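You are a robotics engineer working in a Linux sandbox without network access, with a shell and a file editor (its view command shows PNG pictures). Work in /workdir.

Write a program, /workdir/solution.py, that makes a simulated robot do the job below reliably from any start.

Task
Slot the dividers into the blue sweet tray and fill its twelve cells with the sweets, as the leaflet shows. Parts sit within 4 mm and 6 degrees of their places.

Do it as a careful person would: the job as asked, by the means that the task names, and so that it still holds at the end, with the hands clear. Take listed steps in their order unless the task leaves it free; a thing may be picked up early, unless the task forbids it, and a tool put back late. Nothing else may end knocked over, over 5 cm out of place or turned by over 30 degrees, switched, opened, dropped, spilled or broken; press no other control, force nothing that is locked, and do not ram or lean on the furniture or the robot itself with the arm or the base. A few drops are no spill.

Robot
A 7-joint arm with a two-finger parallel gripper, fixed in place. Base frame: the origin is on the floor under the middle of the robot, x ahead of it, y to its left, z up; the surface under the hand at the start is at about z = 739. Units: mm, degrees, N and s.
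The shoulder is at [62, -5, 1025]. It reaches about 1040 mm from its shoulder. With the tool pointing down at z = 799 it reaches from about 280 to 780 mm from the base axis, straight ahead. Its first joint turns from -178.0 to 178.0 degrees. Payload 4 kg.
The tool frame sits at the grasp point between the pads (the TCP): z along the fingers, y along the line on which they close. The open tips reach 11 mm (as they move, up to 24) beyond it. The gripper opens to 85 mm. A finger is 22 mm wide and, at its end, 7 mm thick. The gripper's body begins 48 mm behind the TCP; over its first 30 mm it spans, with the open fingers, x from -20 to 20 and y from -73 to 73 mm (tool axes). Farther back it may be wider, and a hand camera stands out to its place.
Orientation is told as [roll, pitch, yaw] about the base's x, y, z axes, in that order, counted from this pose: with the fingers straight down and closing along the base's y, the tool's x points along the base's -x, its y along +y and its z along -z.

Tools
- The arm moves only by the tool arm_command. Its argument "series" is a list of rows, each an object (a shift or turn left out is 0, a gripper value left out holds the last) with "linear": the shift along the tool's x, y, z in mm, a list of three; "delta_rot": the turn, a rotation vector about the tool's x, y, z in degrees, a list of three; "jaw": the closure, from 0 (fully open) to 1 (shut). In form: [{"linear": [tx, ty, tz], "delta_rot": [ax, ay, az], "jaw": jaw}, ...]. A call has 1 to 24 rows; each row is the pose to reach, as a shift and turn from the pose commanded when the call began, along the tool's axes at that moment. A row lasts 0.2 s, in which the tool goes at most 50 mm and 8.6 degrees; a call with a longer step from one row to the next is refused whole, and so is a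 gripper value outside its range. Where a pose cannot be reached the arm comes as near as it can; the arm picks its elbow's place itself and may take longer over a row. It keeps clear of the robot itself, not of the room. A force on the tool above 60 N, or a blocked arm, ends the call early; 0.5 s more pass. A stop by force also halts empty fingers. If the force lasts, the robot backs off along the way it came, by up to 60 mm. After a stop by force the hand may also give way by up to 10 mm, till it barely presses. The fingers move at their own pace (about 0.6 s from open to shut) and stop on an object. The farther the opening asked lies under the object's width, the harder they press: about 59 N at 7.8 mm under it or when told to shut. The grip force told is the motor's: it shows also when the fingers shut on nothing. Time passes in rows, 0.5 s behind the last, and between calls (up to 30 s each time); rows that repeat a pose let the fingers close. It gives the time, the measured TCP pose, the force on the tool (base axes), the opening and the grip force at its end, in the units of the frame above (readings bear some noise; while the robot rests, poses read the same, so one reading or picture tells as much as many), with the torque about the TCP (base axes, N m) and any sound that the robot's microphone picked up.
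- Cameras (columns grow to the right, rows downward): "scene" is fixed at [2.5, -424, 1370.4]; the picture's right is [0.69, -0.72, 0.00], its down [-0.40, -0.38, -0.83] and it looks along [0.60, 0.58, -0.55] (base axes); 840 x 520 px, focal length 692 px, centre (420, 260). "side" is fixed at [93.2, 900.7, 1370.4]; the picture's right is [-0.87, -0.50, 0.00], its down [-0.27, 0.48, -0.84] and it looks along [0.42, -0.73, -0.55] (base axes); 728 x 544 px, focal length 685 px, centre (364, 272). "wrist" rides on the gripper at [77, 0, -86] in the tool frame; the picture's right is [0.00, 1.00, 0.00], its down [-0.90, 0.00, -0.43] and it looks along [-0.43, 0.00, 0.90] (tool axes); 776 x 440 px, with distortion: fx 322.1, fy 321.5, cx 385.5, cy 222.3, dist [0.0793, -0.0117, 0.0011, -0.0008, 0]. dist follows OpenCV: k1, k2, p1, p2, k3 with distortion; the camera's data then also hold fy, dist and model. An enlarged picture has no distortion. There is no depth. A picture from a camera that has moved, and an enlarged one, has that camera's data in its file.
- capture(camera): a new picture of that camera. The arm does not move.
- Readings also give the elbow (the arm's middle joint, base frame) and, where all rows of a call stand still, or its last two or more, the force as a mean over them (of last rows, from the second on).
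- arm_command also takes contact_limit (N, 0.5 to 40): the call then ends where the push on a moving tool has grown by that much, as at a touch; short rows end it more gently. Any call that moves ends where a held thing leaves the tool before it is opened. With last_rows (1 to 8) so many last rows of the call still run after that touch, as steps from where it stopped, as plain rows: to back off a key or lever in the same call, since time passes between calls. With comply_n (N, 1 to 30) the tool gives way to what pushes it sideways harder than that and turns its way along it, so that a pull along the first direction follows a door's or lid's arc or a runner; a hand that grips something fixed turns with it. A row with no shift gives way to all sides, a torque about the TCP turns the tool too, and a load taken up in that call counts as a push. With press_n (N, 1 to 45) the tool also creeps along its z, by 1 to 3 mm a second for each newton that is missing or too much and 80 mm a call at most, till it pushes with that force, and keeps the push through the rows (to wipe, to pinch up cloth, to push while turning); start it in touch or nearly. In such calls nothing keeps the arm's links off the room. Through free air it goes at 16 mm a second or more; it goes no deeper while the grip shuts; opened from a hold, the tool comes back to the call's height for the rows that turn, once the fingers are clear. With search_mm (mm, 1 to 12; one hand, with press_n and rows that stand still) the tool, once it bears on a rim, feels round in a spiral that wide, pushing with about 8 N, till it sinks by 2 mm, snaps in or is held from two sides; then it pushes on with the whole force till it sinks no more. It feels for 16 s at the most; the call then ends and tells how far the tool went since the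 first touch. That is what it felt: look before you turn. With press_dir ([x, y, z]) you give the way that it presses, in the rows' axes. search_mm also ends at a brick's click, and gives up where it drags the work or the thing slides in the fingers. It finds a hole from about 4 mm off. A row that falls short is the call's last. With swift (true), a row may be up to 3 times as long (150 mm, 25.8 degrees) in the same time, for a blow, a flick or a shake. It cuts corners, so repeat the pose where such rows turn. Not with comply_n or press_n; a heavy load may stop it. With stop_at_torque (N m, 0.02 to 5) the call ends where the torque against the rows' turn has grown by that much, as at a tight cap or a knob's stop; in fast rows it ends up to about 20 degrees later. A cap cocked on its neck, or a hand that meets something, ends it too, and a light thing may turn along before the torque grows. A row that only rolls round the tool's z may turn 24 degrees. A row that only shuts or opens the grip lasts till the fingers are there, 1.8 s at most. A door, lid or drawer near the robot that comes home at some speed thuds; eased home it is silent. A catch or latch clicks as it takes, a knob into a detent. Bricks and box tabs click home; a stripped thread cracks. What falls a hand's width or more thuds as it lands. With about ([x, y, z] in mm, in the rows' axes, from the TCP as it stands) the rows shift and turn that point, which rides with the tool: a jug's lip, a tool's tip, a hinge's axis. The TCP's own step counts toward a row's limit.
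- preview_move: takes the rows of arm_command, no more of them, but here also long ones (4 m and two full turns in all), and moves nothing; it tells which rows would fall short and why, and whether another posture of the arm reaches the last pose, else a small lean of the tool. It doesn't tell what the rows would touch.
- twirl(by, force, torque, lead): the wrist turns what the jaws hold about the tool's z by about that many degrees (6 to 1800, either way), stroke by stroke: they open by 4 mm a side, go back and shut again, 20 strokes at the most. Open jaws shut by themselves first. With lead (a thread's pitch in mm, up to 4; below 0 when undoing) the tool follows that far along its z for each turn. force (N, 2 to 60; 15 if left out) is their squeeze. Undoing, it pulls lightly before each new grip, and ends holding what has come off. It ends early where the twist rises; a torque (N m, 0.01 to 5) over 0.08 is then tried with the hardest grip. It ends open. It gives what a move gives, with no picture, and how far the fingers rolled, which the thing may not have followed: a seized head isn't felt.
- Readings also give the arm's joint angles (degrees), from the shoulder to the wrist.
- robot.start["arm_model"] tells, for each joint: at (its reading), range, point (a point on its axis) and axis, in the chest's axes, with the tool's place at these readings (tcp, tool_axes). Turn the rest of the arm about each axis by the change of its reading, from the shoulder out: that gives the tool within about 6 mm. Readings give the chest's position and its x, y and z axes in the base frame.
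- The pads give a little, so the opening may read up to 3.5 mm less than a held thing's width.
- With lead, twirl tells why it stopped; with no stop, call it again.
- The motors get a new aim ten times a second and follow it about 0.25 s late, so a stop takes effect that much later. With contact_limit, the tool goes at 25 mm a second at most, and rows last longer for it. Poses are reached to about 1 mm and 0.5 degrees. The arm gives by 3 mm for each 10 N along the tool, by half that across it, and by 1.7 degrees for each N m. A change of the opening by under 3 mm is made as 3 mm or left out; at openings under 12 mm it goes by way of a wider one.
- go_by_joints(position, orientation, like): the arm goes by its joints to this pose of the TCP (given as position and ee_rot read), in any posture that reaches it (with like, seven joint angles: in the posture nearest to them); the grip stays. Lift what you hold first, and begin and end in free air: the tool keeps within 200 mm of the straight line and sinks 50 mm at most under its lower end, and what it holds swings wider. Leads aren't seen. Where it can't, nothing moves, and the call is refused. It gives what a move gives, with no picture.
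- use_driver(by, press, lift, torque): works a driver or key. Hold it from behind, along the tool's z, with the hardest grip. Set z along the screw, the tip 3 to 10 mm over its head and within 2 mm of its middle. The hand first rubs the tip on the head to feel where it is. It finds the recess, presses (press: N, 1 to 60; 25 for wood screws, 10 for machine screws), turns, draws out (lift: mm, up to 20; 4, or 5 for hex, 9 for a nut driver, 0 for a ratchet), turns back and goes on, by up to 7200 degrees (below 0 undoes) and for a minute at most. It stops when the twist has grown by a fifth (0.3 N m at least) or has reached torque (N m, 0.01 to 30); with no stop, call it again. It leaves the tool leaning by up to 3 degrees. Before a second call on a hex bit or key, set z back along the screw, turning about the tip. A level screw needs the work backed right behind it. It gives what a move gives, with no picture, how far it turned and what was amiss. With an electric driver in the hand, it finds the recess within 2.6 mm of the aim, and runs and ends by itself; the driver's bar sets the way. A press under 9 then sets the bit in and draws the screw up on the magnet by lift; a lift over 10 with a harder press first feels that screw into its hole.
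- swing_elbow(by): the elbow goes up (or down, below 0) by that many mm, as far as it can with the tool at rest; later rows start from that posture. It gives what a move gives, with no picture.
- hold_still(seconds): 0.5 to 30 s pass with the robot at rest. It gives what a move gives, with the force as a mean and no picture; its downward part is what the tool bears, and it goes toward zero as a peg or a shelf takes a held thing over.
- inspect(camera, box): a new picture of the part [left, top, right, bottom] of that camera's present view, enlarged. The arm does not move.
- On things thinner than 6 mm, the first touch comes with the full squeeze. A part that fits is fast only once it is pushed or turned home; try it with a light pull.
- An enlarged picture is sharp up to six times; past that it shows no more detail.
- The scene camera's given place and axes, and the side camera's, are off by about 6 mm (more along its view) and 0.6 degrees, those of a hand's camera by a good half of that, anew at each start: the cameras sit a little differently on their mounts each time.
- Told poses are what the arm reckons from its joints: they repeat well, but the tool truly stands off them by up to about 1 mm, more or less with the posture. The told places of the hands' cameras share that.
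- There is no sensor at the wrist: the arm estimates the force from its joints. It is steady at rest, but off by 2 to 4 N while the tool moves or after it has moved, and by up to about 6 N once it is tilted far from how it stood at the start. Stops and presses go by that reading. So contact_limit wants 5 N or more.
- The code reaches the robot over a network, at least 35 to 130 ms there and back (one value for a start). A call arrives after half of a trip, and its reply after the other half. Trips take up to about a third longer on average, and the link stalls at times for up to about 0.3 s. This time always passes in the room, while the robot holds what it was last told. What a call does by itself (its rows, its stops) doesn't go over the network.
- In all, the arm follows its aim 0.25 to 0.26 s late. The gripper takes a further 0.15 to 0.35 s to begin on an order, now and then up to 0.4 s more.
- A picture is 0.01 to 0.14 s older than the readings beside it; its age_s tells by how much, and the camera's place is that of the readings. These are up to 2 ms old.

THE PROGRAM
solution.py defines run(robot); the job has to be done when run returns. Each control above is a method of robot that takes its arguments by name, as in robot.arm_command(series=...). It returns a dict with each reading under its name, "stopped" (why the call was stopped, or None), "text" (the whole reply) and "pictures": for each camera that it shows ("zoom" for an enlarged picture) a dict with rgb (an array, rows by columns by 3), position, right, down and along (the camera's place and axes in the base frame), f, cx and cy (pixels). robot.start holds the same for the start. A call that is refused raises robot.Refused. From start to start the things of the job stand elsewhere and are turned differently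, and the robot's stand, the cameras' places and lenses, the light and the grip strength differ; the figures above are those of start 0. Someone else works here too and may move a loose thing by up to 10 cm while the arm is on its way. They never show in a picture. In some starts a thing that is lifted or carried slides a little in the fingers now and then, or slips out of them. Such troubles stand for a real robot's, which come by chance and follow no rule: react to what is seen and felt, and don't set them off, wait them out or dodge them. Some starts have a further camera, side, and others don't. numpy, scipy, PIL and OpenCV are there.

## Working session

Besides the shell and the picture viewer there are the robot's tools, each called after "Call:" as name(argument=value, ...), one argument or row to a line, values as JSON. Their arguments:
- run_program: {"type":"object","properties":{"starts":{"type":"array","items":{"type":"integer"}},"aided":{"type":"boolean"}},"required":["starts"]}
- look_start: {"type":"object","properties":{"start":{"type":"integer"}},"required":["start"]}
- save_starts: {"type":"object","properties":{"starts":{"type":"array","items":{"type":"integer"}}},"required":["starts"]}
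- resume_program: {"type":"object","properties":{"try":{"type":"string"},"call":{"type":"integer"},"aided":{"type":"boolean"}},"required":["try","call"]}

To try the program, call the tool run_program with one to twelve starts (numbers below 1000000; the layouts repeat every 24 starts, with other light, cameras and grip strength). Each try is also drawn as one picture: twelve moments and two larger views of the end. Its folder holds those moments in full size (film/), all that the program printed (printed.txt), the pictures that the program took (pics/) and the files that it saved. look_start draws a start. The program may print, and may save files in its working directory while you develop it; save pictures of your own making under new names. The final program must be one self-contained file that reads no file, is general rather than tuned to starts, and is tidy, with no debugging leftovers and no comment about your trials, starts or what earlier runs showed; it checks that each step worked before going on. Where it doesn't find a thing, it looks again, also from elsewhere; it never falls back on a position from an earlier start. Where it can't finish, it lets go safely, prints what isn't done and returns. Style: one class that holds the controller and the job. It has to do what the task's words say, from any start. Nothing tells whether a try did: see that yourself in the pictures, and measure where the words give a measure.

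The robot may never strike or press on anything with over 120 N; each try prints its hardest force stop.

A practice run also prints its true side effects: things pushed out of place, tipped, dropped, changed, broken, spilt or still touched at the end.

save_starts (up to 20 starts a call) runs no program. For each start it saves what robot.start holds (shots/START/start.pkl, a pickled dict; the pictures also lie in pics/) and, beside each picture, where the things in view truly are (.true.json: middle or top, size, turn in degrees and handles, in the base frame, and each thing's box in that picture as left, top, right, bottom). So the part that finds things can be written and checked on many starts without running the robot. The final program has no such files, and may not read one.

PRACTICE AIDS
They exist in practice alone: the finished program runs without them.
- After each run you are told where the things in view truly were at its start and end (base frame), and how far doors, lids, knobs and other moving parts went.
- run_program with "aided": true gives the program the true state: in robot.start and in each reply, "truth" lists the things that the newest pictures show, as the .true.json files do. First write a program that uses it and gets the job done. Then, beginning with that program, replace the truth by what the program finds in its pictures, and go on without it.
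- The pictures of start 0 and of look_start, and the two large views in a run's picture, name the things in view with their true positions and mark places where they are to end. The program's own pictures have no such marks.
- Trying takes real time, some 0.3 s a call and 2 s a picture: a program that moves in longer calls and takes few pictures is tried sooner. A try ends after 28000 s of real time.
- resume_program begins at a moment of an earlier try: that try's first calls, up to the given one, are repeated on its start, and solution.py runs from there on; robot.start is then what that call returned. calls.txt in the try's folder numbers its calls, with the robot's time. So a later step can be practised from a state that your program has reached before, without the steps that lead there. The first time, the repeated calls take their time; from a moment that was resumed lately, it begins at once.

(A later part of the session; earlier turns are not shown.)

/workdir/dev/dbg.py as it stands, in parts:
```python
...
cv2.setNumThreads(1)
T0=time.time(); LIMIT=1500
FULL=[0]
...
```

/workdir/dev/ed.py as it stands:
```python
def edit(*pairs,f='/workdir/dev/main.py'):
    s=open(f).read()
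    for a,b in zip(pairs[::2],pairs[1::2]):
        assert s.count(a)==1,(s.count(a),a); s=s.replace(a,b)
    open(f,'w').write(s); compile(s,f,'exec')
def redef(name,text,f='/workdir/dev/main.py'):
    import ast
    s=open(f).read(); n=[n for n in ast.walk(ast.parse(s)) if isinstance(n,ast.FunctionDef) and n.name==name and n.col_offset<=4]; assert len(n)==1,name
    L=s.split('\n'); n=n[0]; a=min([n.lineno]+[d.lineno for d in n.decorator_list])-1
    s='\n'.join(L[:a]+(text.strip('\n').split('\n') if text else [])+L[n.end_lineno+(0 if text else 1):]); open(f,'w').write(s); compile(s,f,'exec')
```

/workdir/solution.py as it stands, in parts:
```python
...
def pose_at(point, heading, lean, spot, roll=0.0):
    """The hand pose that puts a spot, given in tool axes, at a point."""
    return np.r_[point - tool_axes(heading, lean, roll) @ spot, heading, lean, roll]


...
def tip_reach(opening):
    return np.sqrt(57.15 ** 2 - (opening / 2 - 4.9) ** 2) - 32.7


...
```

Call:
run_program(
  starts=[300,301,302,303],
)

```text
start 300: the program ran to its end; ended at 618 s after 407 calls; force stops 0; side effects: none; picture: runs/036_start300/film.png
truly, at the start (base frame, mm): blue sweet tray middle [655.0, 106.0, 763.0], turned -92.0 degrees; long divider middle [501.0, 113.0, 767.0], turned -93.0 degrees; long divider middle [530.0, 112.0, 767.0], turned -93.0 degrees; short divider middle [414.0, 117.0, 767.0], turned -93.0 degrees; short divider middle [443.0, 116.0, 767.0], turned -93.0 degrees; short divider middle [472.0, 114.0, 767.0], turned -93.0 degrees; coconut tart middle [822.0, 384.0, 759.0], turned -150.0 degrees; coconut drop middle [685.0, 317.0, 762.0], turned 64.0 degrees; pink coconut square middle [422.0, 336.0, 762.0], turned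 95.0 degrees; coconut tart middle [794.0, 280.0, 759.0], turned 159.0 degrees; pink coconut square middle [522.0, 315.0, 762.0], turned 121.0 degrees; tamarind ball middle [594.0, 319.0, 763.0], turned -87.0 degrees; tamarind ball middle [410.0, -158.0, 763.0], turned -23.0 degrees; pink coconut square middle [624.0, -71.0, 762.0], turned 66.0 degrees; coconut tart middle [409.0, -69.0, 759.0], turned -151.0 degrees; pink coconut square middle [495.0, -225.0, 762.0], turned 89.0 degrees
truly, at the end (base frame, mm): blue sweet tray middle [643.0, 106.0, 763.0], turned -92.0 degrees; long divider middle [612.0, 108.0, 766.0], turned -92.0 degrees; long divider middle [674.0, 105.0, 766.0], turned -92.0 degrees; short divider middle [641.0, 46.0, 766.0], turned 177.0 degrees; short divider middle [643.0, 107.0, 766.0], turned 178.0 degrees; short divider middle [645.0, 168.0, 766.0], turned 178.0 degrees; coconut tart middle [586.0, 201.0, 763.0], turned 132.0 degrees; coconut drop middle [703.0, 74.0, 766.0], turned 76.0 degrees; pink coconut square middle [582.0, 79.0, 766.0], turned 88.0 degrees; coconut tart middle [707.0, 196.0, 763.0], turned -173.0 degrees; pink coconut square middle [645.0, 198.0, 766.0], turned 88.0 degrees; tamarind ball middle [644.0, 137.0, 767.0], turned -74.0 degrees; tamarind ball middle [643.0, 76.0, 767.0], turned -41.0 degrees; pink coconut square middle [706.0, 136.0, 766.0], turned 88.0 degrees; coconut tart middle [580.0, 17.0, 763.0], turned 178.0 degrees; pink coconut square middle [638.0, 15.0, 766.0], turned 178.0 degrees
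The tray is filled.

start 301: the program ran to its end; ended at 675 s after 469 calls; force stops 0; side effects: none; picture: runs/036_start301/film.png
truly, at the start (base frame, mm): blue sweet tray middle [753.0, 132.0, 753.0], turned -101.0 degrees; long divider middle [574.0, 165.0, 757.0], turned -89.0 degrees; long divider middle [603.0, 165.0, 757.0], turned -89.0 degrees; short divider middle [487.0, 163.0, 757.0], turned -89.0 degrees; short divider middle [516.0, 164.0, 757.0], turned -89.0 degrees; short divider middle [545.0, 164.0, 757.0], turned -89.0 degrees; coconut tart middle [523.0, 375.0, 749.0], turned -5.0 degrees; coconut drop middle [786.0, 427.0, 752.0], turned -180.0 degrees; pink coconut square middle [623.0, 351.0, 752.0], turned -161.0 degrees; coconut tart middle [848.0, 339.0, 749.0], turned 18.0 degrees; pink coconut square middle [513.0, 460.0, 752.0], turned 87.0 degrees; tamarind ball middle [699.0, 413.0, 753.0], turned -62.0 degrees; tamarind ball middle [721.0, -171.0, 753.0], turned -92.0 degrees; pink coconut square middle [523.0, -171.0, 752.0], turned -68.0 degrees; coconut tart middle [478.0, 23.0, 749.0], turned -58.0 degrees; pink coconut square middle [799.0, -92.0, 752.0], turned -155.0 degrees
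truly, at the end (base frame, mm): blue sweet tray middle [757.0, 134.0, 753.0], turned -101.0 degrees; long divider middle [727.0, 140.0, 756.0], turned -101.0 degrees; long divider middle [787.0, 129.0, 756.0], turned -101.0 degrees; short divider middle [745.0, 75.0, 756.0], turned 169.0 degrees; short divider middle [757.0, 134.0, 756.0], turned 169.0 degrees; short divider middle [768.0, 194.0, 756.0], turned 169.0 degrees; coconut tart middle [714.0, 235.0, 753.0], turned -15.0 degrees; coconut drop middle [704.0, 174.0, 756.0], turned -175.0 degrees; pink coconut square middle [741.0, 45.0, 756.0], turned 169.0 degrees; coconut tart middle [834.0, 212.0, 753.0], turned 22.0 degrees; pink coconut square middle [691.0, 115.0, 756.0], turned 79.0 degrees; tamarind ball middle [763.0, 164.0, 757.0], turned -58.0 degrees; tamarind ball middle [752.0, 104.0, 757.0], turned -43.0 degrees; pink coconut square middle [774.0, 224.0, 756.0], turned -101.0 degrees; coconut tart middle [680.0, 54.0, 753.0], turned -23.0 degrees; pink coconut square middle [823.0, 152.0, 756.0], turned 169.0 degrees
The tray is filled.

start 302: the program ran to its end; ended at 565 s after 387 calls; force stops 0; side effects: none; picture: runs/036_start302/film.png
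truly, at the start (base frame, mm): blue sweet tray middle [626.0, 393.0, 745.0], turned -74.0 degrees; long divider middle [435.0, 387.0, 749.0], turned -73.0 degrees; long divider middle [463.0, 395.0, 749.0], turned -73.0 degrees; short divider middle [352.0, 362.0, 749.0], turned -73.0 degrees; short divider middle [380.0, 370.0, 749.0], turned -73.0 degrees; short divider middle [408.0, 378.0, 749.0], turned -73.0 degrees; coconut tart middle [424.0, 635.0, 741.0], turned 43.0 degrees; coconut drop middle [354.0, 606.0, 744.0], turned -91.0 degrees; pink coconut square middle [411.0, 548.0, 744.0], turned 11.0 degrees; coconut tart middle [622.0, 678.0, 741.0], turned 86.0 degrees; pink coconut square middle [553.0, 577.0, 744.0], turned 48.0 degrees; tamarind ball middle [631.0, 761.0, 745.0], turned 102.0 degrees; tamarind ball middle [524.0, 213.0, 745.0], turned 29.0 degrees; pink coconut square middle [518.0, 118.0, 744.0], turned 170.0 degrees; coconut tart middle [431.0, 160.0, 741.0], turned -20.0 degrees; pink coconut square middle [544.0, 44.0, 744.0], turned 152.0 degrees
truly, at the end (base frame, mm): blue sweet tray middle [631.0, 396.0, 745.0], turned -74.0 degrees; long divider middle [602.0, 388.0, 748.0], turned -74.0 degrees; long divider middle [661.0, 404.0, 748.0], turned -74.0 degrees; short divider middle [648.0, 338.0, 748.0], turned -165.0 degrees; short divider middle [631.0, 396.0, 748.0], turned -165.0 degrees; short divider middle [614.0, 455.0, 748.0], turned -165.0 degrees; coconut tart middle [547.0, 468.0, 745.0], turned 47.0 degrees; coconut drop middle [564.0, 411.0, 748.0], turned -96.0 degrees; pink coconut square middle [606.0, 485.0, 748.0], turned 16.0 degrees; coconut tart middle [665.0, 501.0, 745.0], turned 104.0 degrees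; pink coconut square middle [682.0, 442.0, 748.0], turned 16.0 degrees; tamarind ball middle [640.0, 367.0, 749.0], turned 16.0 degrees; tamarind ball middle [623.0, 426.0, 749.0], turned 62.0 degrees; pink coconut square middle [657.0, 308.0, 748.0], turned -164.0 degrees; coconut tart middle [597.0, 292.0, 745.0], turned -35.0 degrees; pink coconut square middle [581.0, 350.0, 748.0], turned -164.0 degrees
The tray is filled.

start 303: the program ran to its end; ended at 587 s after 389 calls; force stops 0; side effects: none; picture: runs/036_start303/film.png
truly, at the start (base frame, mm): blue sweet tray middle [603.0, 377.0, 747.0], turned -79.0 degrees; long divider middle [431.0, 286.0, 751.0], turned -71.0 degrees; long divider middle [458.0, 295.0, 751.0], turned -71.0 degrees; short divider middle [348.0, 258.0, 751.0], turned -71.0 degrees; short divider middle [376.0, 267.0, 751.0], turned -71.0 degrees; short divider middle [403.0, 276.0, 751.0], turned -71.0 degrees; coconut tart middle [324.0, 483.0, 743.0], turned -68.0 degrees; coconut drop middle [435.0, 521.0, 746.0], turned -126.0 degrees; pink coconut square middle [296.0, 559.0, 746.0], turned 148.0 degrees; coconut tart middle [568.0, 638.0, 743.0], turned -27.0 degrees; pink coconut square middle [624.0, 571.0, 746.0], turned 66.0 degrees; tamarind ball middle [498.0, 570.0, 747.0], turned -52.0 degrees; tamarind ball middle [506.0, -5.0, 747.0], turned -81.0 degrees; pink coconut square middle [522.0, 77.0, 746.0], turned -125.0 degrees; coconut tart middle [398.0, 113.0, 743.0], turned 44.0 degrees; pink coconut square middle [662.0, 114.0, 746.0], turned -18.0 degrees
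truly, at the end (base frame, mm): blue sweet tray middle [604.0, 378.0, 747.0], turned -79.0 degrees; long divider middle [574.0, 372.0, 750.0], turned -79.0 degrees; long divider middle [634.0, 384.0, 750.0], turned -79.0 degrees; short divider middle [616.0, 318.0, 750.0], turned -169.0 degrees; short divider middle [604.0, 378.0, 750.0], turned -169.0 degrees; short divider middle [592.0, 438.0, 750.0], turned -169.0 degrees; coconut tart middle [527.0, 456.0, 747.0], turned -74.0 degrees; coconut drop middle [540.0, 396.0, 750.0], turned -127.0 degrees; pink coconut square middle [587.0, 468.0, 750.0], turned 101.0 degrees; coconut tart middle [646.0, 479.0, 747.0], turned -19.0 degrees; pink coconut square middle [659.0, 420.0, 750.0], turned 11.0 degrees; tamarind ball middle [599.0, 408.0, 751.0], turned -54.0 degrees; tamarind ball middle [611.0, 349.0, 751.0], turned -21.0 degrees; pink coconut square middle [551.0, 336.0, 750.0], turned -79.0 degrees; coconut tart middle [562.0, 276.0, 747.0], turned 85.0 degrees; pink coconut square middle [622.0, 288.0, 750.0], turned 11.0 degrees
The tray is filled.
```

View /workdir/runs/036_start300/film.png

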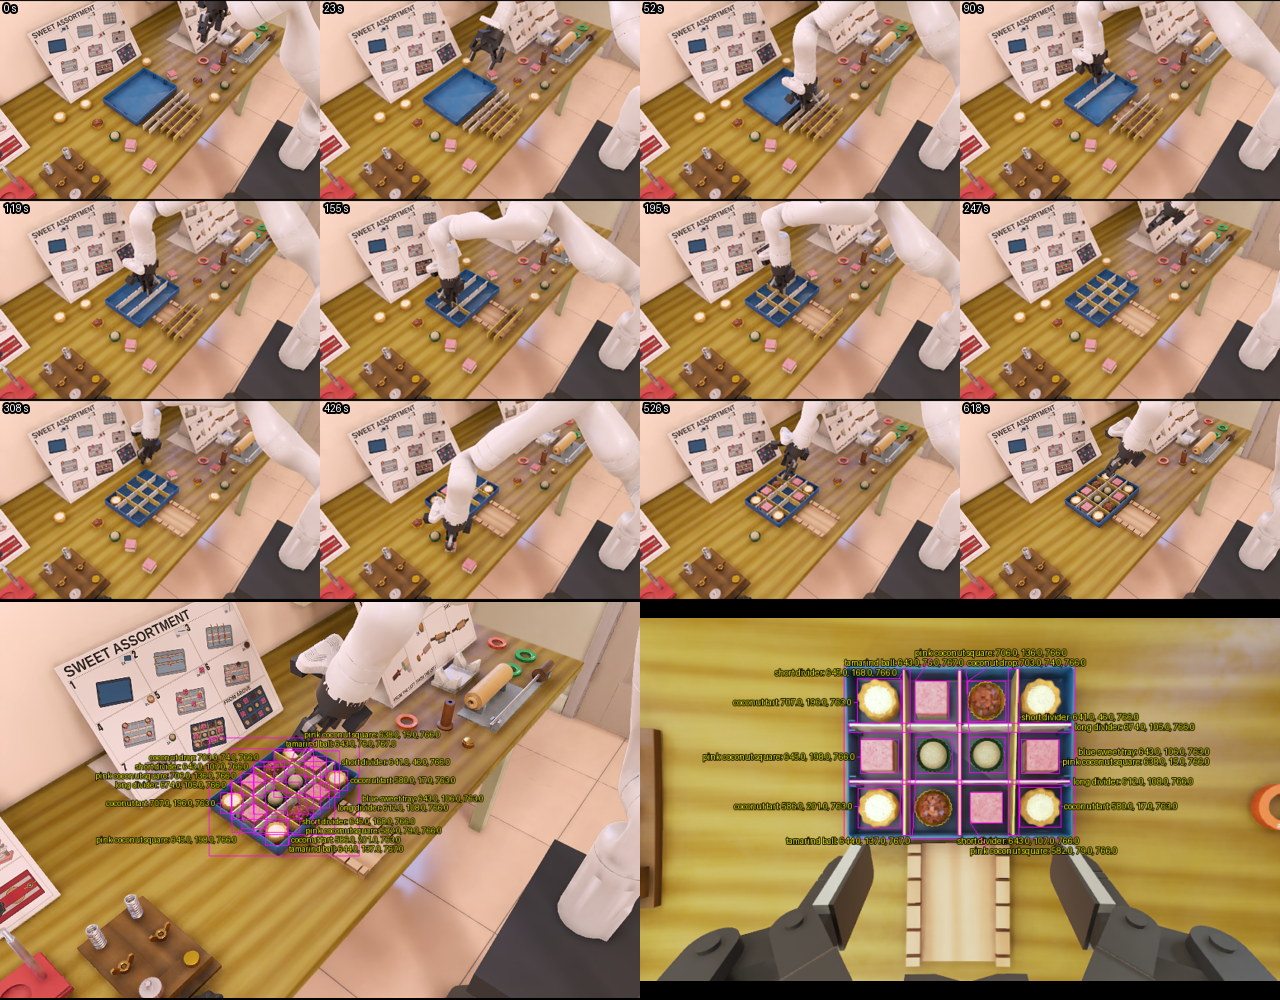

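```bash
cd /workdir; ls runs/036_start300 runs/036_start300/film | head -40; du -sh runs/036_start300
```

```text
runs/036_start300:
calls.txt
film
film.png
pics
printed.txt
solution.py

runs/036_start300/film:
00_0s.png
01_23s.png
02_52s.png
03_90s.png
04_119s.png
05_155s.png
06_195s.png
07_247s.png
08_308s.png
09_426s.png
10_526s.png
11_618s.png
55M	runs/036_start300
```

```bash
cd /workdir; a=$(grep -n "def back_in_rack" dev/main.py | cut -d: -f1); b=$(grep -n "def survey" dev/main.py | cut -d: -f1); sed -n "${a},${b}p" dev/main.py
```

```text
    def back_in_rack(self, slot):
        """Whether a divider that has fallen stands in its slot again, as seen from two sides."""
        found = self.sight_divider(slot)
        if found is None:
            return False
        view = self.look_from(found[0] + 230 * UP + 75 * unit(self.rack[3]), self.rack[3], 5)
        top, heading, share = fit_edge(view, *found, RACK[slot])
        return share > 0.6 and apart(top, found[0]) < 1.3 and abs(heading - found[1]) < 0.6

    def take_divider(self, lean):
        """Lifts a divider out of the rack."""
        for _ in range(4):
            self.find_rack()
            pose = pose_at(self.in_rack(self.slot), self.rack[3] + 90 * self.side, lean, edge_in_hand(lean))
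            self.travel(shifted(pose, 35 * UP), opening=16)
            if self.move(pose, touch=8) and self.pinch_divider(0, edge_in_hand(lean)):
                self.move(shifted(pose, 45 * UP), stride=12)
                return
            self.release(16)
        raise RuntimeError("a divider could not be taken from the rack")

    def pinch_divider(self, opening, load):
        self.grip(opening)
        self.held, self.load = "divider", load
        return self.holding()

    def insert_divider(self, length, place, turn, lean, sweep):
        """Dips the held divider's leading end in, slides it to the wall, levels it and seats it."""
        def pose(shift, height, dip=0.0):
            heading = self.tray[3] + turn
            corner = length / 2 * unit(heading) - PLATE_HEIGHT * UP
            spot = self.load + corner @ tool_axes(heading, lean)
            point = self.in_tray(*CELL * np.array(place), height) + (length / 2 + shift) * unit(heading)
            return pose_at(point, heading, lean - np.degrees(dip / length), spot)

        for _ in range(2):
            camera_ahead = tool_axes(0, lean)[0] @ (CAMERA - self.load)
            if not self.travel(into_reach(pose(length / 2 - 8 - 1.5 * lean - camera_ahead, 50), -5)):
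                return False
            if self.track_tray(self.look()):
                break
        if not self.move(pose(-sweep, 38, 12)):
            return False
        self.move(pose(-sweep, 25, 12), pose(sweep - 0.5, 25, 12), stride=3, touch=6)
        reached = (self.pose - pose(0, 25, 12))[:3]
        if reached[2] > 2.5 or not self.held:
            return False
        shift = reached @ unit(self.tray[3] + turn)
        self.move(pose(shift, 23), pose(shift - 1, 19), pose(shift - 1, TRAY_FLOOR - 2), stride=3, touch=14)
        position, axes = self.hand()
        return self.held and (position + axes @ self.load)[2] - self.tray[2] < GRID_TOP + 7

    def press_home(self, top, heading, lean):
        """Presses on a divider's top edge with shut fingers; returns how far it stands above that point."""
        pose = pose_at(top, heading, lean, np.array([-9 * np.sign(lean), 0, tip_reach(0)]))
        self.travel(shifted(pose, 18 * UP), opening=0)
        self.move(shifted(pose, -3 * UP), touch=10, stride=4)
        proud = self.hand()[0][2] - pose[2]
        self.rise(50)
        return proud

    def divider_seated(self, view, length, place):
        top = self.in_tray(*CELL * np.array(place), TRAY_FLOOR + PLATE_HEIGHT)
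        direction = self.tray[3] + 90 * (length == LONG)
        centre, found, share = fit_edge(view, top, direction, length)
        return share > 0.5 and apart(centre, top) < 2 and abs(found - direction) < 1.5

    def let_go_of_divider(self):
        """Opens and lifts the hand; False if the divider clung to a pad and is in the hand again."""
        load = self.load
        self.release(16)
        return not self.pinch_divider(0, load)

    def slot_divider(self, length, place):
        top, turn = self.place_of(place, GRID_TOP), 90.0 * self.side * (length == LONG)
        lean = min(range(0, 31, 2), key=lambda lean: beyond_reach(
            pose_at(top + 25 * UP + 8 * unit(bearing(top - SHOULDER)), self.tray[3] + turn, lean - 4, np.zeros(3))))
        self.slot -= 1
        self.take_divider(lean)
        for _ in range(5):
            if not self.held:
                self.retrieve_divider(length, lean)
            for sweep in (2.0, 5.0):
                if self.held and self.insert_divider(length, place, turn, lean, sweep) and self.let_go_of_divider():
                    top = self.place_of(place, GRID_TOP) - 15 * (length == LONG) * unit(self.tray[3] + turn)
                    if self.press_home(top, self.tray[3] + turn, lean) < 3 and self.divider_seated(self.find_tray(), length, place):
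                        self.slotted.append((length, place))
                        return
                self.rise(62, stride=10)
            if self.held:
                self.load = self.load - PLATE_HEIGHT * tool_axes(0, lean)[2]
                self.lay_on_tray(0, lean, 25)
        raise RuntimeError("a divider does not go into its slots")

    # ------------------------------------------------------------ a divider that has fallen

    def standing_edges(self):
        """Points along the top edges of the dividers that stand in the rack and in the tray."""
        edges = [row(self.in_rack(slot), self.rack[3] + 90, RACK[slot]) for slot in range(self.slot)]
        return np.vstack(edges + [row(self.place_of(place, GRID_TOP), self.tray[3] + 90 * (length == LONG), length)
                                  for length, place in self.slotted])

    def look_round(self, point, heading, height):
        """Three views of a point from different sides."""
        right, ahead = unit(heading - 90), unit(heading)
        right *= np.sign(right @ (SHOULDER - point))
        return [self.look_from(point + height * (UP + aside * right + beyond * ahead), heading, 20 - 50 * beyond)
                for aside, beyond in ((0, 0), (0.2, 0.35), (0.2, -0.35))]

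    def find_plate(self, length, guess):
        """The pose of the loose divider: near a guess, else where a search finds it."""
        def guesses():
            yield guess
            for right, ahead in ((0, -150), (0, -30), (130, -130), (-130, -130)):
                centre = self.in_tray(right, ahead, 20)
                yield spot_plate(self.look_round(centre, self.tray[3], 290), centre, length, self.standing_edges())

        self.find_tray()
        for plate in guesses():
            if plate is not None:
                out = bearing(plate[:3] - SHOULDER)
                score, plate = fit_plate(self.look_round(plate[:3], out + wrap(plate[3] + 90 - out, 180), 220), plate, length)
                if score > 1.35 and unaccounted(plate[None], self.standing_edges()):
                    return plate
        raise RuntimeError("a divider that has fallen was not found")

    def surroundings(self, outline):
        """Points on all that stands round a fallen thing, and on the floors under it."""
        def on_rack(shift, half, height):
            centre = np.r_[self.rack[:2], self.tray[2] + height] + shift * unit(self.rack[3] + 90)
            return grid(centre, self.rack[3], half, 4.25).reshape(-1, 3)

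        base = on_rack(0, RACK_HALF, RACK_FLOOR)
        combs = [on_rack(end * (RACK_HALF[0] - COMB_WIDTH / 2), (COMB_WIDTH / 2, RACK_HALF[1]), COMB_TOP) for end in (-1, 1)]
        known = np.vstack([base, self.standing_edges(), outline])
        self.clutter = self.clutter[cKDTree(known[:, :2]).query(self.clutter[:, :2])[0] > 20]
        things = [self.obstacles(None), *combs, base - 4 * UP, self.standing_edges(), self.standing_edges() - 12 * UP,
                  frame(self.in_tray(0, 0, 15), self.tray[3], TRAY_HALF - 3)]
        turn = Rotation.from_euler("z", self.tray[3], degrees=True)
        things += [self.place_of(cell, TRAY_FLOOR + HEIGHT[kind] / 2) + turn.apply(shape(kind)[1])
                   for kind in FILLING for cell in FILLING[kind] if cell in self.filled]
        floors = [base, grid(self.in_tray(0, 0, TRAY_FLOOR), self.tray[3], TRAY_HALF, 5.0),
                  grid(np.r_[outline.mean(0)[:2], self.tray[2]], 0.0, (140, 140), 5.0)]
        return np.vstack(things), np.vstack([floor.reshape(-1, 3) for floor in floors])

    def off_centre(self, shift):
        """The cost of holding a divider so far ahead of its middle while it is put across the tray."""
        pose = pose_at(self.in_tray(0, CROSSWISE + shift, GRID_TOP + 35), self.tray[3], 0, np.zeros(3))
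        return 5 * beyond_reach(pose) + 0.15 * abs(shift)

    def plan_face_grasp(self, plate, length, points):
        """The cost, pose and opening for taking a loose divider by its faces, which tips it up on its far edge."""
        along, down, _ = plate_axes(plate)
        options = []
        for end, tilt in product((-1, 1), np.linspace(-57, 57, 13)):
            _, across, ahead = tool_axes(*pose_along(plate[:3], end * along, np.zeros(3), tilt)[3:]).T
            away = down * np.sign(down @ ahead)
            tip = np.degrees(np.arcsin(away @ across))
            if abs(tip) < 5 or (abs(tip) < 39 and ahead[2] < away[2]):
                spot = np.array([0, -np.clip(tip / 15, -2, 2), 12 + PLATE_HEIGHT * (away @ ahead)])
                for shift in np.arange(10 - length / 2, length / 2 - 9, 10):
                    pose = pose_along(plate[:3] + shift * end * along + PLATE_HEIGHT / 2 * away, end * along, spot, tilt)
                    cost = strain(pose) + 0.2 * abs(tip) + 0.1 * abs(tilt) + self.off_centre(shift) + 12 * (down @ ahead < 0)
                    options.append((cost, (pose, 13 + 2 * PLATE_HEIGHT * abs(away @ across))))
        return cheapest(options, lambda grasp: pinching(
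            min(clearance(shifted(grasp[0], -back * tool_axes(*grasp[0][3:])[:, 2]), grasp[1], points) for back in (0, 16))))

    def plan_edge_grasp(self, plate, length, points):
        """The cost, pose and opening for taking a loose divider that lies about flat by its edges."""
        along, down, _ = plate_axes(plate)
        depth, opening = PLATE_HEIGHT / 2 * abs(down[2]) + 4, PLATE_HEIGHT * np.hypot(*down[:2]) + 7
        options = []
        for end, shift in product((-1, 1), np.linspace(10 - length / 2, length / 2 - 10, 15)) if abs(down[2]) < 0.6 else ():
            pose = pose_along(plate[:3] + shift * end * along, end * along, np.array([0, 0, tip_reach(opening) - depth]))
            reversed_ = end * self.side * np.cross(along, down)[2] < 0
            options.append((0.2 * strain(pose) + 5 * beyond_reach(pose) + self.off_centre(shift) + 25 * reversed_, (pose, opening)))
        return cheapest(options, lambda grasp: pinching(min(clearance(grasp[0], opening - shut, points) for shut in (0, 9))))

    def plan_push(self, plate, length, things, floors):
        """The first and last pose of the shut fingers that push a loose divider lengthwise till an end is free."""
        along, down, _ = plate_axes(plate)
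        out, nearest = bearing(plate[:3] - SHOULDER), cKDTree(things)
        options = []
        for ahead, way in product((along, -along), (26, 40, 55)):
            moved = shifted(plate, way * ahead)
            room = nearest.query(np.linspace(plate, moved, 9)[:, :3] + length / 2 * ahead)[0].min()
            cost = 0.3 * way + 40 * (room < 7) + min(self.plan_edge_grasp(moved, length, things)[0],
                                                     self.plan_face_grasp(moved, length, np.vstack([things, floors]))[0])
            for aside in (0, -4, 4):
                point = plate[:3] - (length / 2 + 13) * ahead + aside * down - 3 * UP
                first = pose_at(point, out + wrap(plate[3] + 90 - out, 180), 0, np.array([0, 0, tip_reach(0)]))
                options.append((cost + strain(first), (first, shifted(first, (way + 6) * ahead))))
        return cheapest(options, lambda poses: pinching(min(clearance(pose, 0, things) for pose in np.linspace(*poses, 5))))[1]

    def take_by_faces(self, plate, pose, opening):
        """Lifts a loose divider by its faces; False if it is not in the hand afterward."""
        axes = tool_axes(*pose[3:])
        before = shifted(pose, -16 * axes[:, 2])
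        self.travel(into_reach(shifted(before, 75 * UP)), opening=opening)
        self.move(shifted(before, 35 * UP), before, pose, touch=9, stride=5)
        foot = np.array([(plate[:3] - self.pose[:3]) @ axes[:, 0], 0, PLATE_HEIGHT + 10])
        return (np.linalg.norm((self.pose - pose)[:3]) < 6 and self.pinch_divider(0, foot) and self.reading["opening"] < 4
                and self.move(into_reach(shifted(self.pose, 50 * UP), -5), stride=12))

    def regrip(self, lean):
        """Stands the held divider across the tray and takes it anew, as out of the rack; False if it was lost."""
        stand = self.in_tray(CELL / 2 * self.side, CROSSWISE, GRID_TOP)
        pose = pose_at(stand, self.tray[3], 0, self.load)
        if not self.travel(shifted(pose, 20 * UP)):
            return False
        self.move(pose, touch=6, stride=4)
        self.held = self.load = None
        self.grip(13)
        pose = pose_at(stand + PLATE_HEIGHT * UP, self.tray[3], lean, edge_in_hand(lean))
        return self.move(pose, stride=8) and self.pinch_divider(0, edge_in_hand(lean)) and self.rise(62, stride=12)

    def take_by_edges(self, plate, pose, opening):
        """Lifts a loose divider by its edges; False if it is not in the hand afterward, or not alone."""
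        self.travel(into_reach(shifted(pose, 45 * UP), -5), opening=opening)
        self.move(pose, touch=6, stride=4)
        middle = (plate[:3] - self.pose[:3]) @ tool_axes(*pose[3:])
        return (self.pinch_divider(opening - 9.5, middle) and self.reading["opening"] < PLATE_HEIGHT + 1.4
                and self.move(into_reach(shifted(pose, 50 * UP), -5), stride=12))

    def lay_on_tray(self, aside, lean, roll):
        """Lays the held divider flat across the tray, where a finger gets under it; returns its pose or None."""
        pose = pose_at(self.in_tray(aside * self.side, CROSSWISE, GRID_TOP + 2), self.tray[3], lean, self.load, roll * self.side)
        if not self.travel(into_reach(shifted(pose, 25 * UP), -5)):
            return None
        self.move(pose, touch=7, stride=4)
        self.release(50)
        return np.r_[self.in_tray(PLATE_HEIGHT / 2 * self.side, CROSSWISE, GRID_TOP + 1), self.tray[3], 0, 0]

    def push(self, first, last):
        self.travel(into_reach(shifted(first, 45 * UP), -5), opening=0)
        self.move(first, touch=6, stride=4)
        self.move(self.pose + last - first, touch=8, stride=4)

    def retrieve_divider(self, length, lean):
        """Picks up a divider that has fallen, so that it hangs upright in the hand."""
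        self.rise(50)
        if self.back_in_rack(self.slot):
            self.take_divider(lean)
            return
        self.survey()
        guess = None
        for _ in range(12):
            if self.slot:
                self.track_rack(0)
            plate, guess = self.find_plate(length, guess), None
            things, floors = self.surroundings(plate_outline(plate, length))
            face_cost, faces = self.plan_face_grasp(plate, length, np.vstack([things, floors]))
            edge_cost, edges = self.plan_edge_grasp(plate, length, things)
            if min(face_cost, edge_cost) > NO_ROOM:
                self.push(*self.plan_push(plate, length, things, floors))
                guess = plate
            elif face_cost > min(edge_cost + 25, NO_ROOM):
                if self.take_by_edges(plate, *edges):
                    guess = self.lay_on_tray(PLATE_HEIGHT / 2, 0, 0)
            elif self.take_by_faces(plate, *faces):
                if plate_axes(plate)[1] @ self.hand()[1][:, 2] < 0:
                    guess = self.lay_on_tray(PLATE_HEIGHT, 0, -25)
                elif self.regrip(lean):
                    return
            self.release(max(self.opening + 9, 16) if self.held else self.opening)
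        raise RuntimeError("a divider that has fallen could not be picked up")

    # ------------------------------------------------------------ sweets

    def survey(self):
```

```bash
cd /workdir; cat > dev/t_shift.py <<'EOF'
import re,glob,sys
import numpy as np
for run in sys.argv[1:]:
  for d in sorted(glob.glob(f'/workdir/runs/{run}_start*')):
    out=[];t=None;p=None
    for i,l in enumerate(open(d+'/log.txt')):
        if i>1200: break
        if m:=re.search(r'< (?:track_tray|find_tray|calibrate) \w+ \[([^\]]*)\]',l): t=np.array(m[1].split(),float)
        if '< calibrate' in l: p=p0=t
        if '< slot_divider' in l:
            a=np.radians(p0[3]); e=t-p; out.append(f'({e[0]*np.sin(a)-e[1]*np.cos(a):.0f},{e[0]*np.cos(a)+e[1]*np.sin(a):.0f})'); p=t
    print(d.split('/')[-1],*out,'total',(p-p0)[[0,1,3]].round(1))
EOF
python dev/t_shift.py 033 034 035
```

```text
033_start200 (-2,-0) (-0,-0) (0,1) (-0,2) (0,1) total [3.2 1.2 0.1]
033_start201 (-1,0) (-1,0) (-0,1) (0,0) (0,1) total [3.1 2.  0.4]
033_start202 (-1,-7) (-0,-0) (0,0) (-0,0) (0,0) total [-6.5  0.4 -0.4]
033_start203 (-1,1) (-0,-0) (-0,1) (-0,1) (0,0) total [ 1.1  2.5 -0.2]
033_start204 (-1,-0) (-2,-2) (-0,1) (0,2) (-0,2) total [2.2 3.1 0.4]
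033_start205 (-1,1) (-1,-0) (-0,-0) (-0,0) (0,0) total [1.8 1.9 0.1]
033_start206 (-0,-0) (-0,0) (-0,-0) (0,0) (-0,-0) total [0.2 0.3 0. ]
033_start207 (-2,0) (-2,-0) (0,0) (-0,1) (0,2) total [3.2 4.3 0.2]
033_start208 (-0,-2) (-1,0) (-0,-0) (-0,1) (0,0) total [-0.2  1.5  0. ]
033_start209 (-0,-0) (0,0) (-0,0) (-0,1) (0,0) total [1.6 0.6 0. ]
033_start210 (-0,0) (0,-1) (-0,0) (-0,-0) (0,0) total [ 0.2  0.2 -0.1]
033_start211 (2,0) (1,-0) (-0,2) (0,1) (-0,1) total [3.4 3.7 0.1]
034_start212 (-1,1) (-1,0) (0,1) (-0,1) (0,1) total [4.7 0.7 0. ]
034_start213 (-0,-0) (0,0) (-0,0) (0,0) (0,1) total [ 1.2 -0.2  0.2]
034_start214 (-0,0) (1,-1) (-0,0) (-0,0) (0,-0) total [ 0.4 -1.1  0.2]
034_start215 (-1,0) (-1,-0) (-0,1) (-0,1) (0,1) total [3.2 1.2 0. ]
034_start216 (-1,1) (-0,-0) (0,0) (-0,0) (0,0) total [1.4 1.4 0. ]
034_start217 (-1,-0) (-1,-1) (-0,2) (-0,1) (0,1) total [ 2.8  1.5 -0.1]
034_start218 (-1,-1) (-1,0) (-0,1) (-0,2) (0,1) total [ 3.   1.5 -0.1]
034_start219 (-0,0) (-0,-2) (-0,0) (-0,-0) (0,0) total [-1.3  0.8  0.3]
035_start220 (1,-1) (1,0) (0,1) (-0,1) (-0,1) total [2.6 0.  0.2]
035_start221 (-1,-0) (-1,-1) (0,1) (0,1) (-1,1) total [1.9 3.3 0.1]
035_start222 (-0,-3) (-1,-0) (-1,1) (0,2) (1,1) total [1.9 0.3 0. ]
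035_start223 (-0,-0) (0,0) (-0,1) (0,1) (0,1) total [3.  0.9 0. ]
035_start224 (-0,0) (-1,-0) (0,0) (-0,1) (-0,0) total [1.  0.2 0. ]
035_start225 (-1,-0) (-1,-0) (-0,1) (0,0) (-0,1) total [2.2 2.7 0.2]
```

```bash
cd /workdir; dev/L 033 202 30 75 130; sed -n 14,48p runs/036_start300/calls.txt | cut -c1-200
```

```text
 < fit_divider ([469. 376.5 779.8] 92.9)
 < track_rack True
 < find_rack None
 #19 arm 9 [469. 376.7 821.3] F [1.1 -0.2 -2.4] op 15.7 0.1 j [41 46 -2 80 1 53 49] 
 #20 arm 2 [468.7 376.2 786.6] F [-0.1 1.2 0.9] op 15.7 0.1 j [41 49 -2 81 2 49 48] 
 #21 arm 1 [468.7 376.2 786.5] F [-0.1 1.2 0.8] op 2.4 55.0 j [41 49 -2 81 2 49 48] 
 < holding True load [0. 0. 7.]
 < pinch_divider True
 #22 arm 5 [468.9 376.4 831.9] F [1.3 -0.6 -1.2] op 2.4 55.4 j [41 45 -2 79 2 54 48] 
 < take_divider None
 > insert_divider 242.0 (0 0.5) 90.0 0 2
 #23 arm 9 [637.9 397.5 831.9] F [-1.6 -1. -0.4] op 2.4 55.3 j [34 68 -1 29 1 82 59] 
 #24 cap
 HELD long divider [-0.5 0.1 21.9] tilt 0 yaw 0.0564
 < track_tray True [609.1 359.9 746.8 4.1] err [0.1 0.9 0.8 0.1]
 #25 arm 3 [639. 362.1 825.9] F [0.6 -1.6 0.6] op 2.4 55.4 j [33 65 0 36 3 79 60] 
 #26 arm 8 [639.3 365. 811.9] F [1. -2.2 0.5] op 2.4 54.9 j [33 66 0 36 3 78 60] 
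 #27 arm 12 [640.2 363.2 785.5] F [0.4 0. 2.2] op 2.4 54.8 j [31 66 -1 41 1 71 61] 
 < insert_divider True
 #28 arm 1 [639.3 362.5 783.1] F [1.4 -1.9 -0.8] op 16.0 0.1 j [31 66 -1 42 1 71 61] 
 #29 arm 5 [639.6 362.6 821.] F [1.8 -2. -4.3] op 16.0 0 j [31 64 -2 40 1 75 61] 
 #30 arm 1 [639.6 362.6 821.] F [1.8 -2. -4.4] op 0 49.0 j [31 64 -2 40 1 75 61] 
 < holding False load None
 < pinch_divider False
 < let_go_of_divider True
 > press_home [640.6 347.2 778.3] 94.1 0
 #31 arm 5 [640.8 347.3 820.1] F [0.5 -1.2 -1.] op 0 49.0 j [30 62 -2 43 1 73 62] 
 #32 arm 7 [640.9 346.8 798.9] F [1.3 1.3 0.5] op 0 49.0 j [29 63 -2 45 2 70 62] 
 #33 arm 2 [640. 347.6 820.9] F [1. 0.2 -0.6] op 0 48.8 j [30 62 -2 43 2 74 62] 
 < press_home -3.61
 > find_tray
 #34 arm 20 [526.5 353.8 956.7] F [-0.7 -0.5 -2.] op 85.1 0 j [66 31 32 90 -2 41 -35] 
 #35 cap
 < find_tray view [602. 360. 746.8 3.7] err [0. 1. 0.8 -0.3]
 > divider_seated view 242.0 (0 0.5)
 < divider_seated True
< slot_divider None
> slot_divider 242.0 (0 -0.5)
 > take_divider 0
 > find_rack
 #36 arm 16 [442.1 335.5 906.9] F [0.9 -0.1 -1.4] op 85.1 0 j [10 31 -25 101 -14 38 72] 
 #37 cap
 < fit_divider ([439.7 375. 779.8] 92.7)
 < track_rack True
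14 30.7 s arm_command
15 30.8 s capture
16 36.3 s arm_command
17 36.5 s capture
18 40.6 s arm_command
19 40.7 s capture
20 46.3 s arm_command
21 46.4 s capture
22 48.8 s arm_command
23 51.0 s arm_command
24 52.2 s arm_command
25 53.8 s arm_command
26 56.2 s arm_command
27 56.4 s capture
28 60.4 s arm_command
29 60.5 s capture
30 64.6 s arm_command
31 64.7 s capture
32 67.2 s arm_command
33 69.4 s arm_command
34 70.9 s arm_command
35 72.5 s arm_command
36 74.7 s arm_command
37 74.8 s capture
38 76.1 s arm_command
39 78.3 s arm_command
40 81.3 s arm_command
41 82.9 s arm_command
42 84.5 s arm_command
43 85.8 s arm_command
44 87.4 s arm_command
45 89.4 s arm_command
46 90.5 s arm_command
47 95.1 s arm_command
48 95.2 s capture
```

```bash
cd /workdir; for d in runs/033_start* runs/034_start*; do head -1200 $d/log.txt | grep -A4 "> press_home" | grep "press_home\|STOP" | awk '/> press/{printf "l%s ",$NF} /STOP/{printf "S"} /< press/{printf "%s | ",$3}'; echo; done
```

```text
l0 0.796 | l0 0.996 | l0 0.695 | l0 0.595 | l0 0.794 | 
l4 -0.351 | l0 -0.482 | l4 -0.451 | l0 -0.682 | l0 -0.681 | 
l0 -3.61 | l0 -0.805 | l0 -0.904 | l0 -1.1 | l0 -0.902 | 
l0 0.953 | l0 0.952 | l0 S1.55 | l0 1.05 | l0 S1.45 | 
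l0 -0.379 | l0 -0.78 | l0 -0.481 | l0 -0.484 | l0 -0.286 | 
l18 1.39 | l0 0.984 | l10 1.09 | l4 0.714 | l0 0.882 | 
l10 0.449 | l0 0.344 | l6 0.436 | l0 0.343 | l0 0.343 | 
l0 0.931 | l0 0.73 | l2 0.23 | l0 0.329 | l0 0.229 | 
l0 0.268 | l0 0.269 | l0 0.471 | l0 0.371 | l0 0.471 | 
l0 0.392 | l0 0.392 | l2 0.0938 | l0 0.494 | l0 0.493 | 
l28 1.53 | l0 0.619 | l4 0.749 | l2 0.618 | l0 0.416 | 
l2 -0.108 | l0 -0.208 | l6 -0.0164 | l0 -0.109 | l0 -0.209 | 
l12 0.674 | l0 0.315 | l8 0.598 | l2 0.314 | l0 0.412 | 
l0 -0.106 | l0 -0.105 | l0 -0.304 | l0 -0.305 | l0 -0.00293 | 
l0 0.0108 | l0 0.209 | l0 0.109 | l0 S0.61 | l0 0.206 | 
l0 0.567 | l0 0.766 | l0 0.665 | l0 0.562 | l0 0.562 | 
l0 1.21 | l0 1.01 | l0 1.2 | l0 1 | l0 1.3 | 
l4 -0.596 | l0 -0.527 | l4 -0.395 | l0 -0.625 | l0 -0.424 | 
l0 -0.598 | l0 -0.897 | l0 -0.596 | l0 -0.495 | l0 -0.694 | 
l0 0.404 | l0 0.603 | l0 0.702 | l0 0.801 | l0 0.8 | 
```

```bash
cd /workdir/dev; python - <<'EOF'
from ed import *
edit('''        """Presses on a divider's top edge with shut fingers; returns how far it stands above that point."""
        pose = pose_at(top, heading, lean, np.array([-9 * np.sign(lean), 0, tip_reach(0)]))''',
'''        """Presses on a divider's top edge with one of the shut pads; returns how far it stands above that point."""
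        pose = pose_at(top, heading, lean, np.array([-9 * np.sign(lean), 3.5, tip_reach(0)]))''')
edit('LIMIT=1500','LIMIT=2700',f='dbg.py')
EOF
cp sdrop.py ../solution.py; rm -rf ../runs/035_start*/pics ../runs/03[34]_start*/pics; for d in ../runs/035_start*; do ls $d | grep -E '^v[0-9]{4,}\.pkl' | awk -F'[v.]' '$2>2000' | sed "s|^|$d/|" | xargs -r rm; done; du -sh ../runs
```

```text
12G	../runs
```

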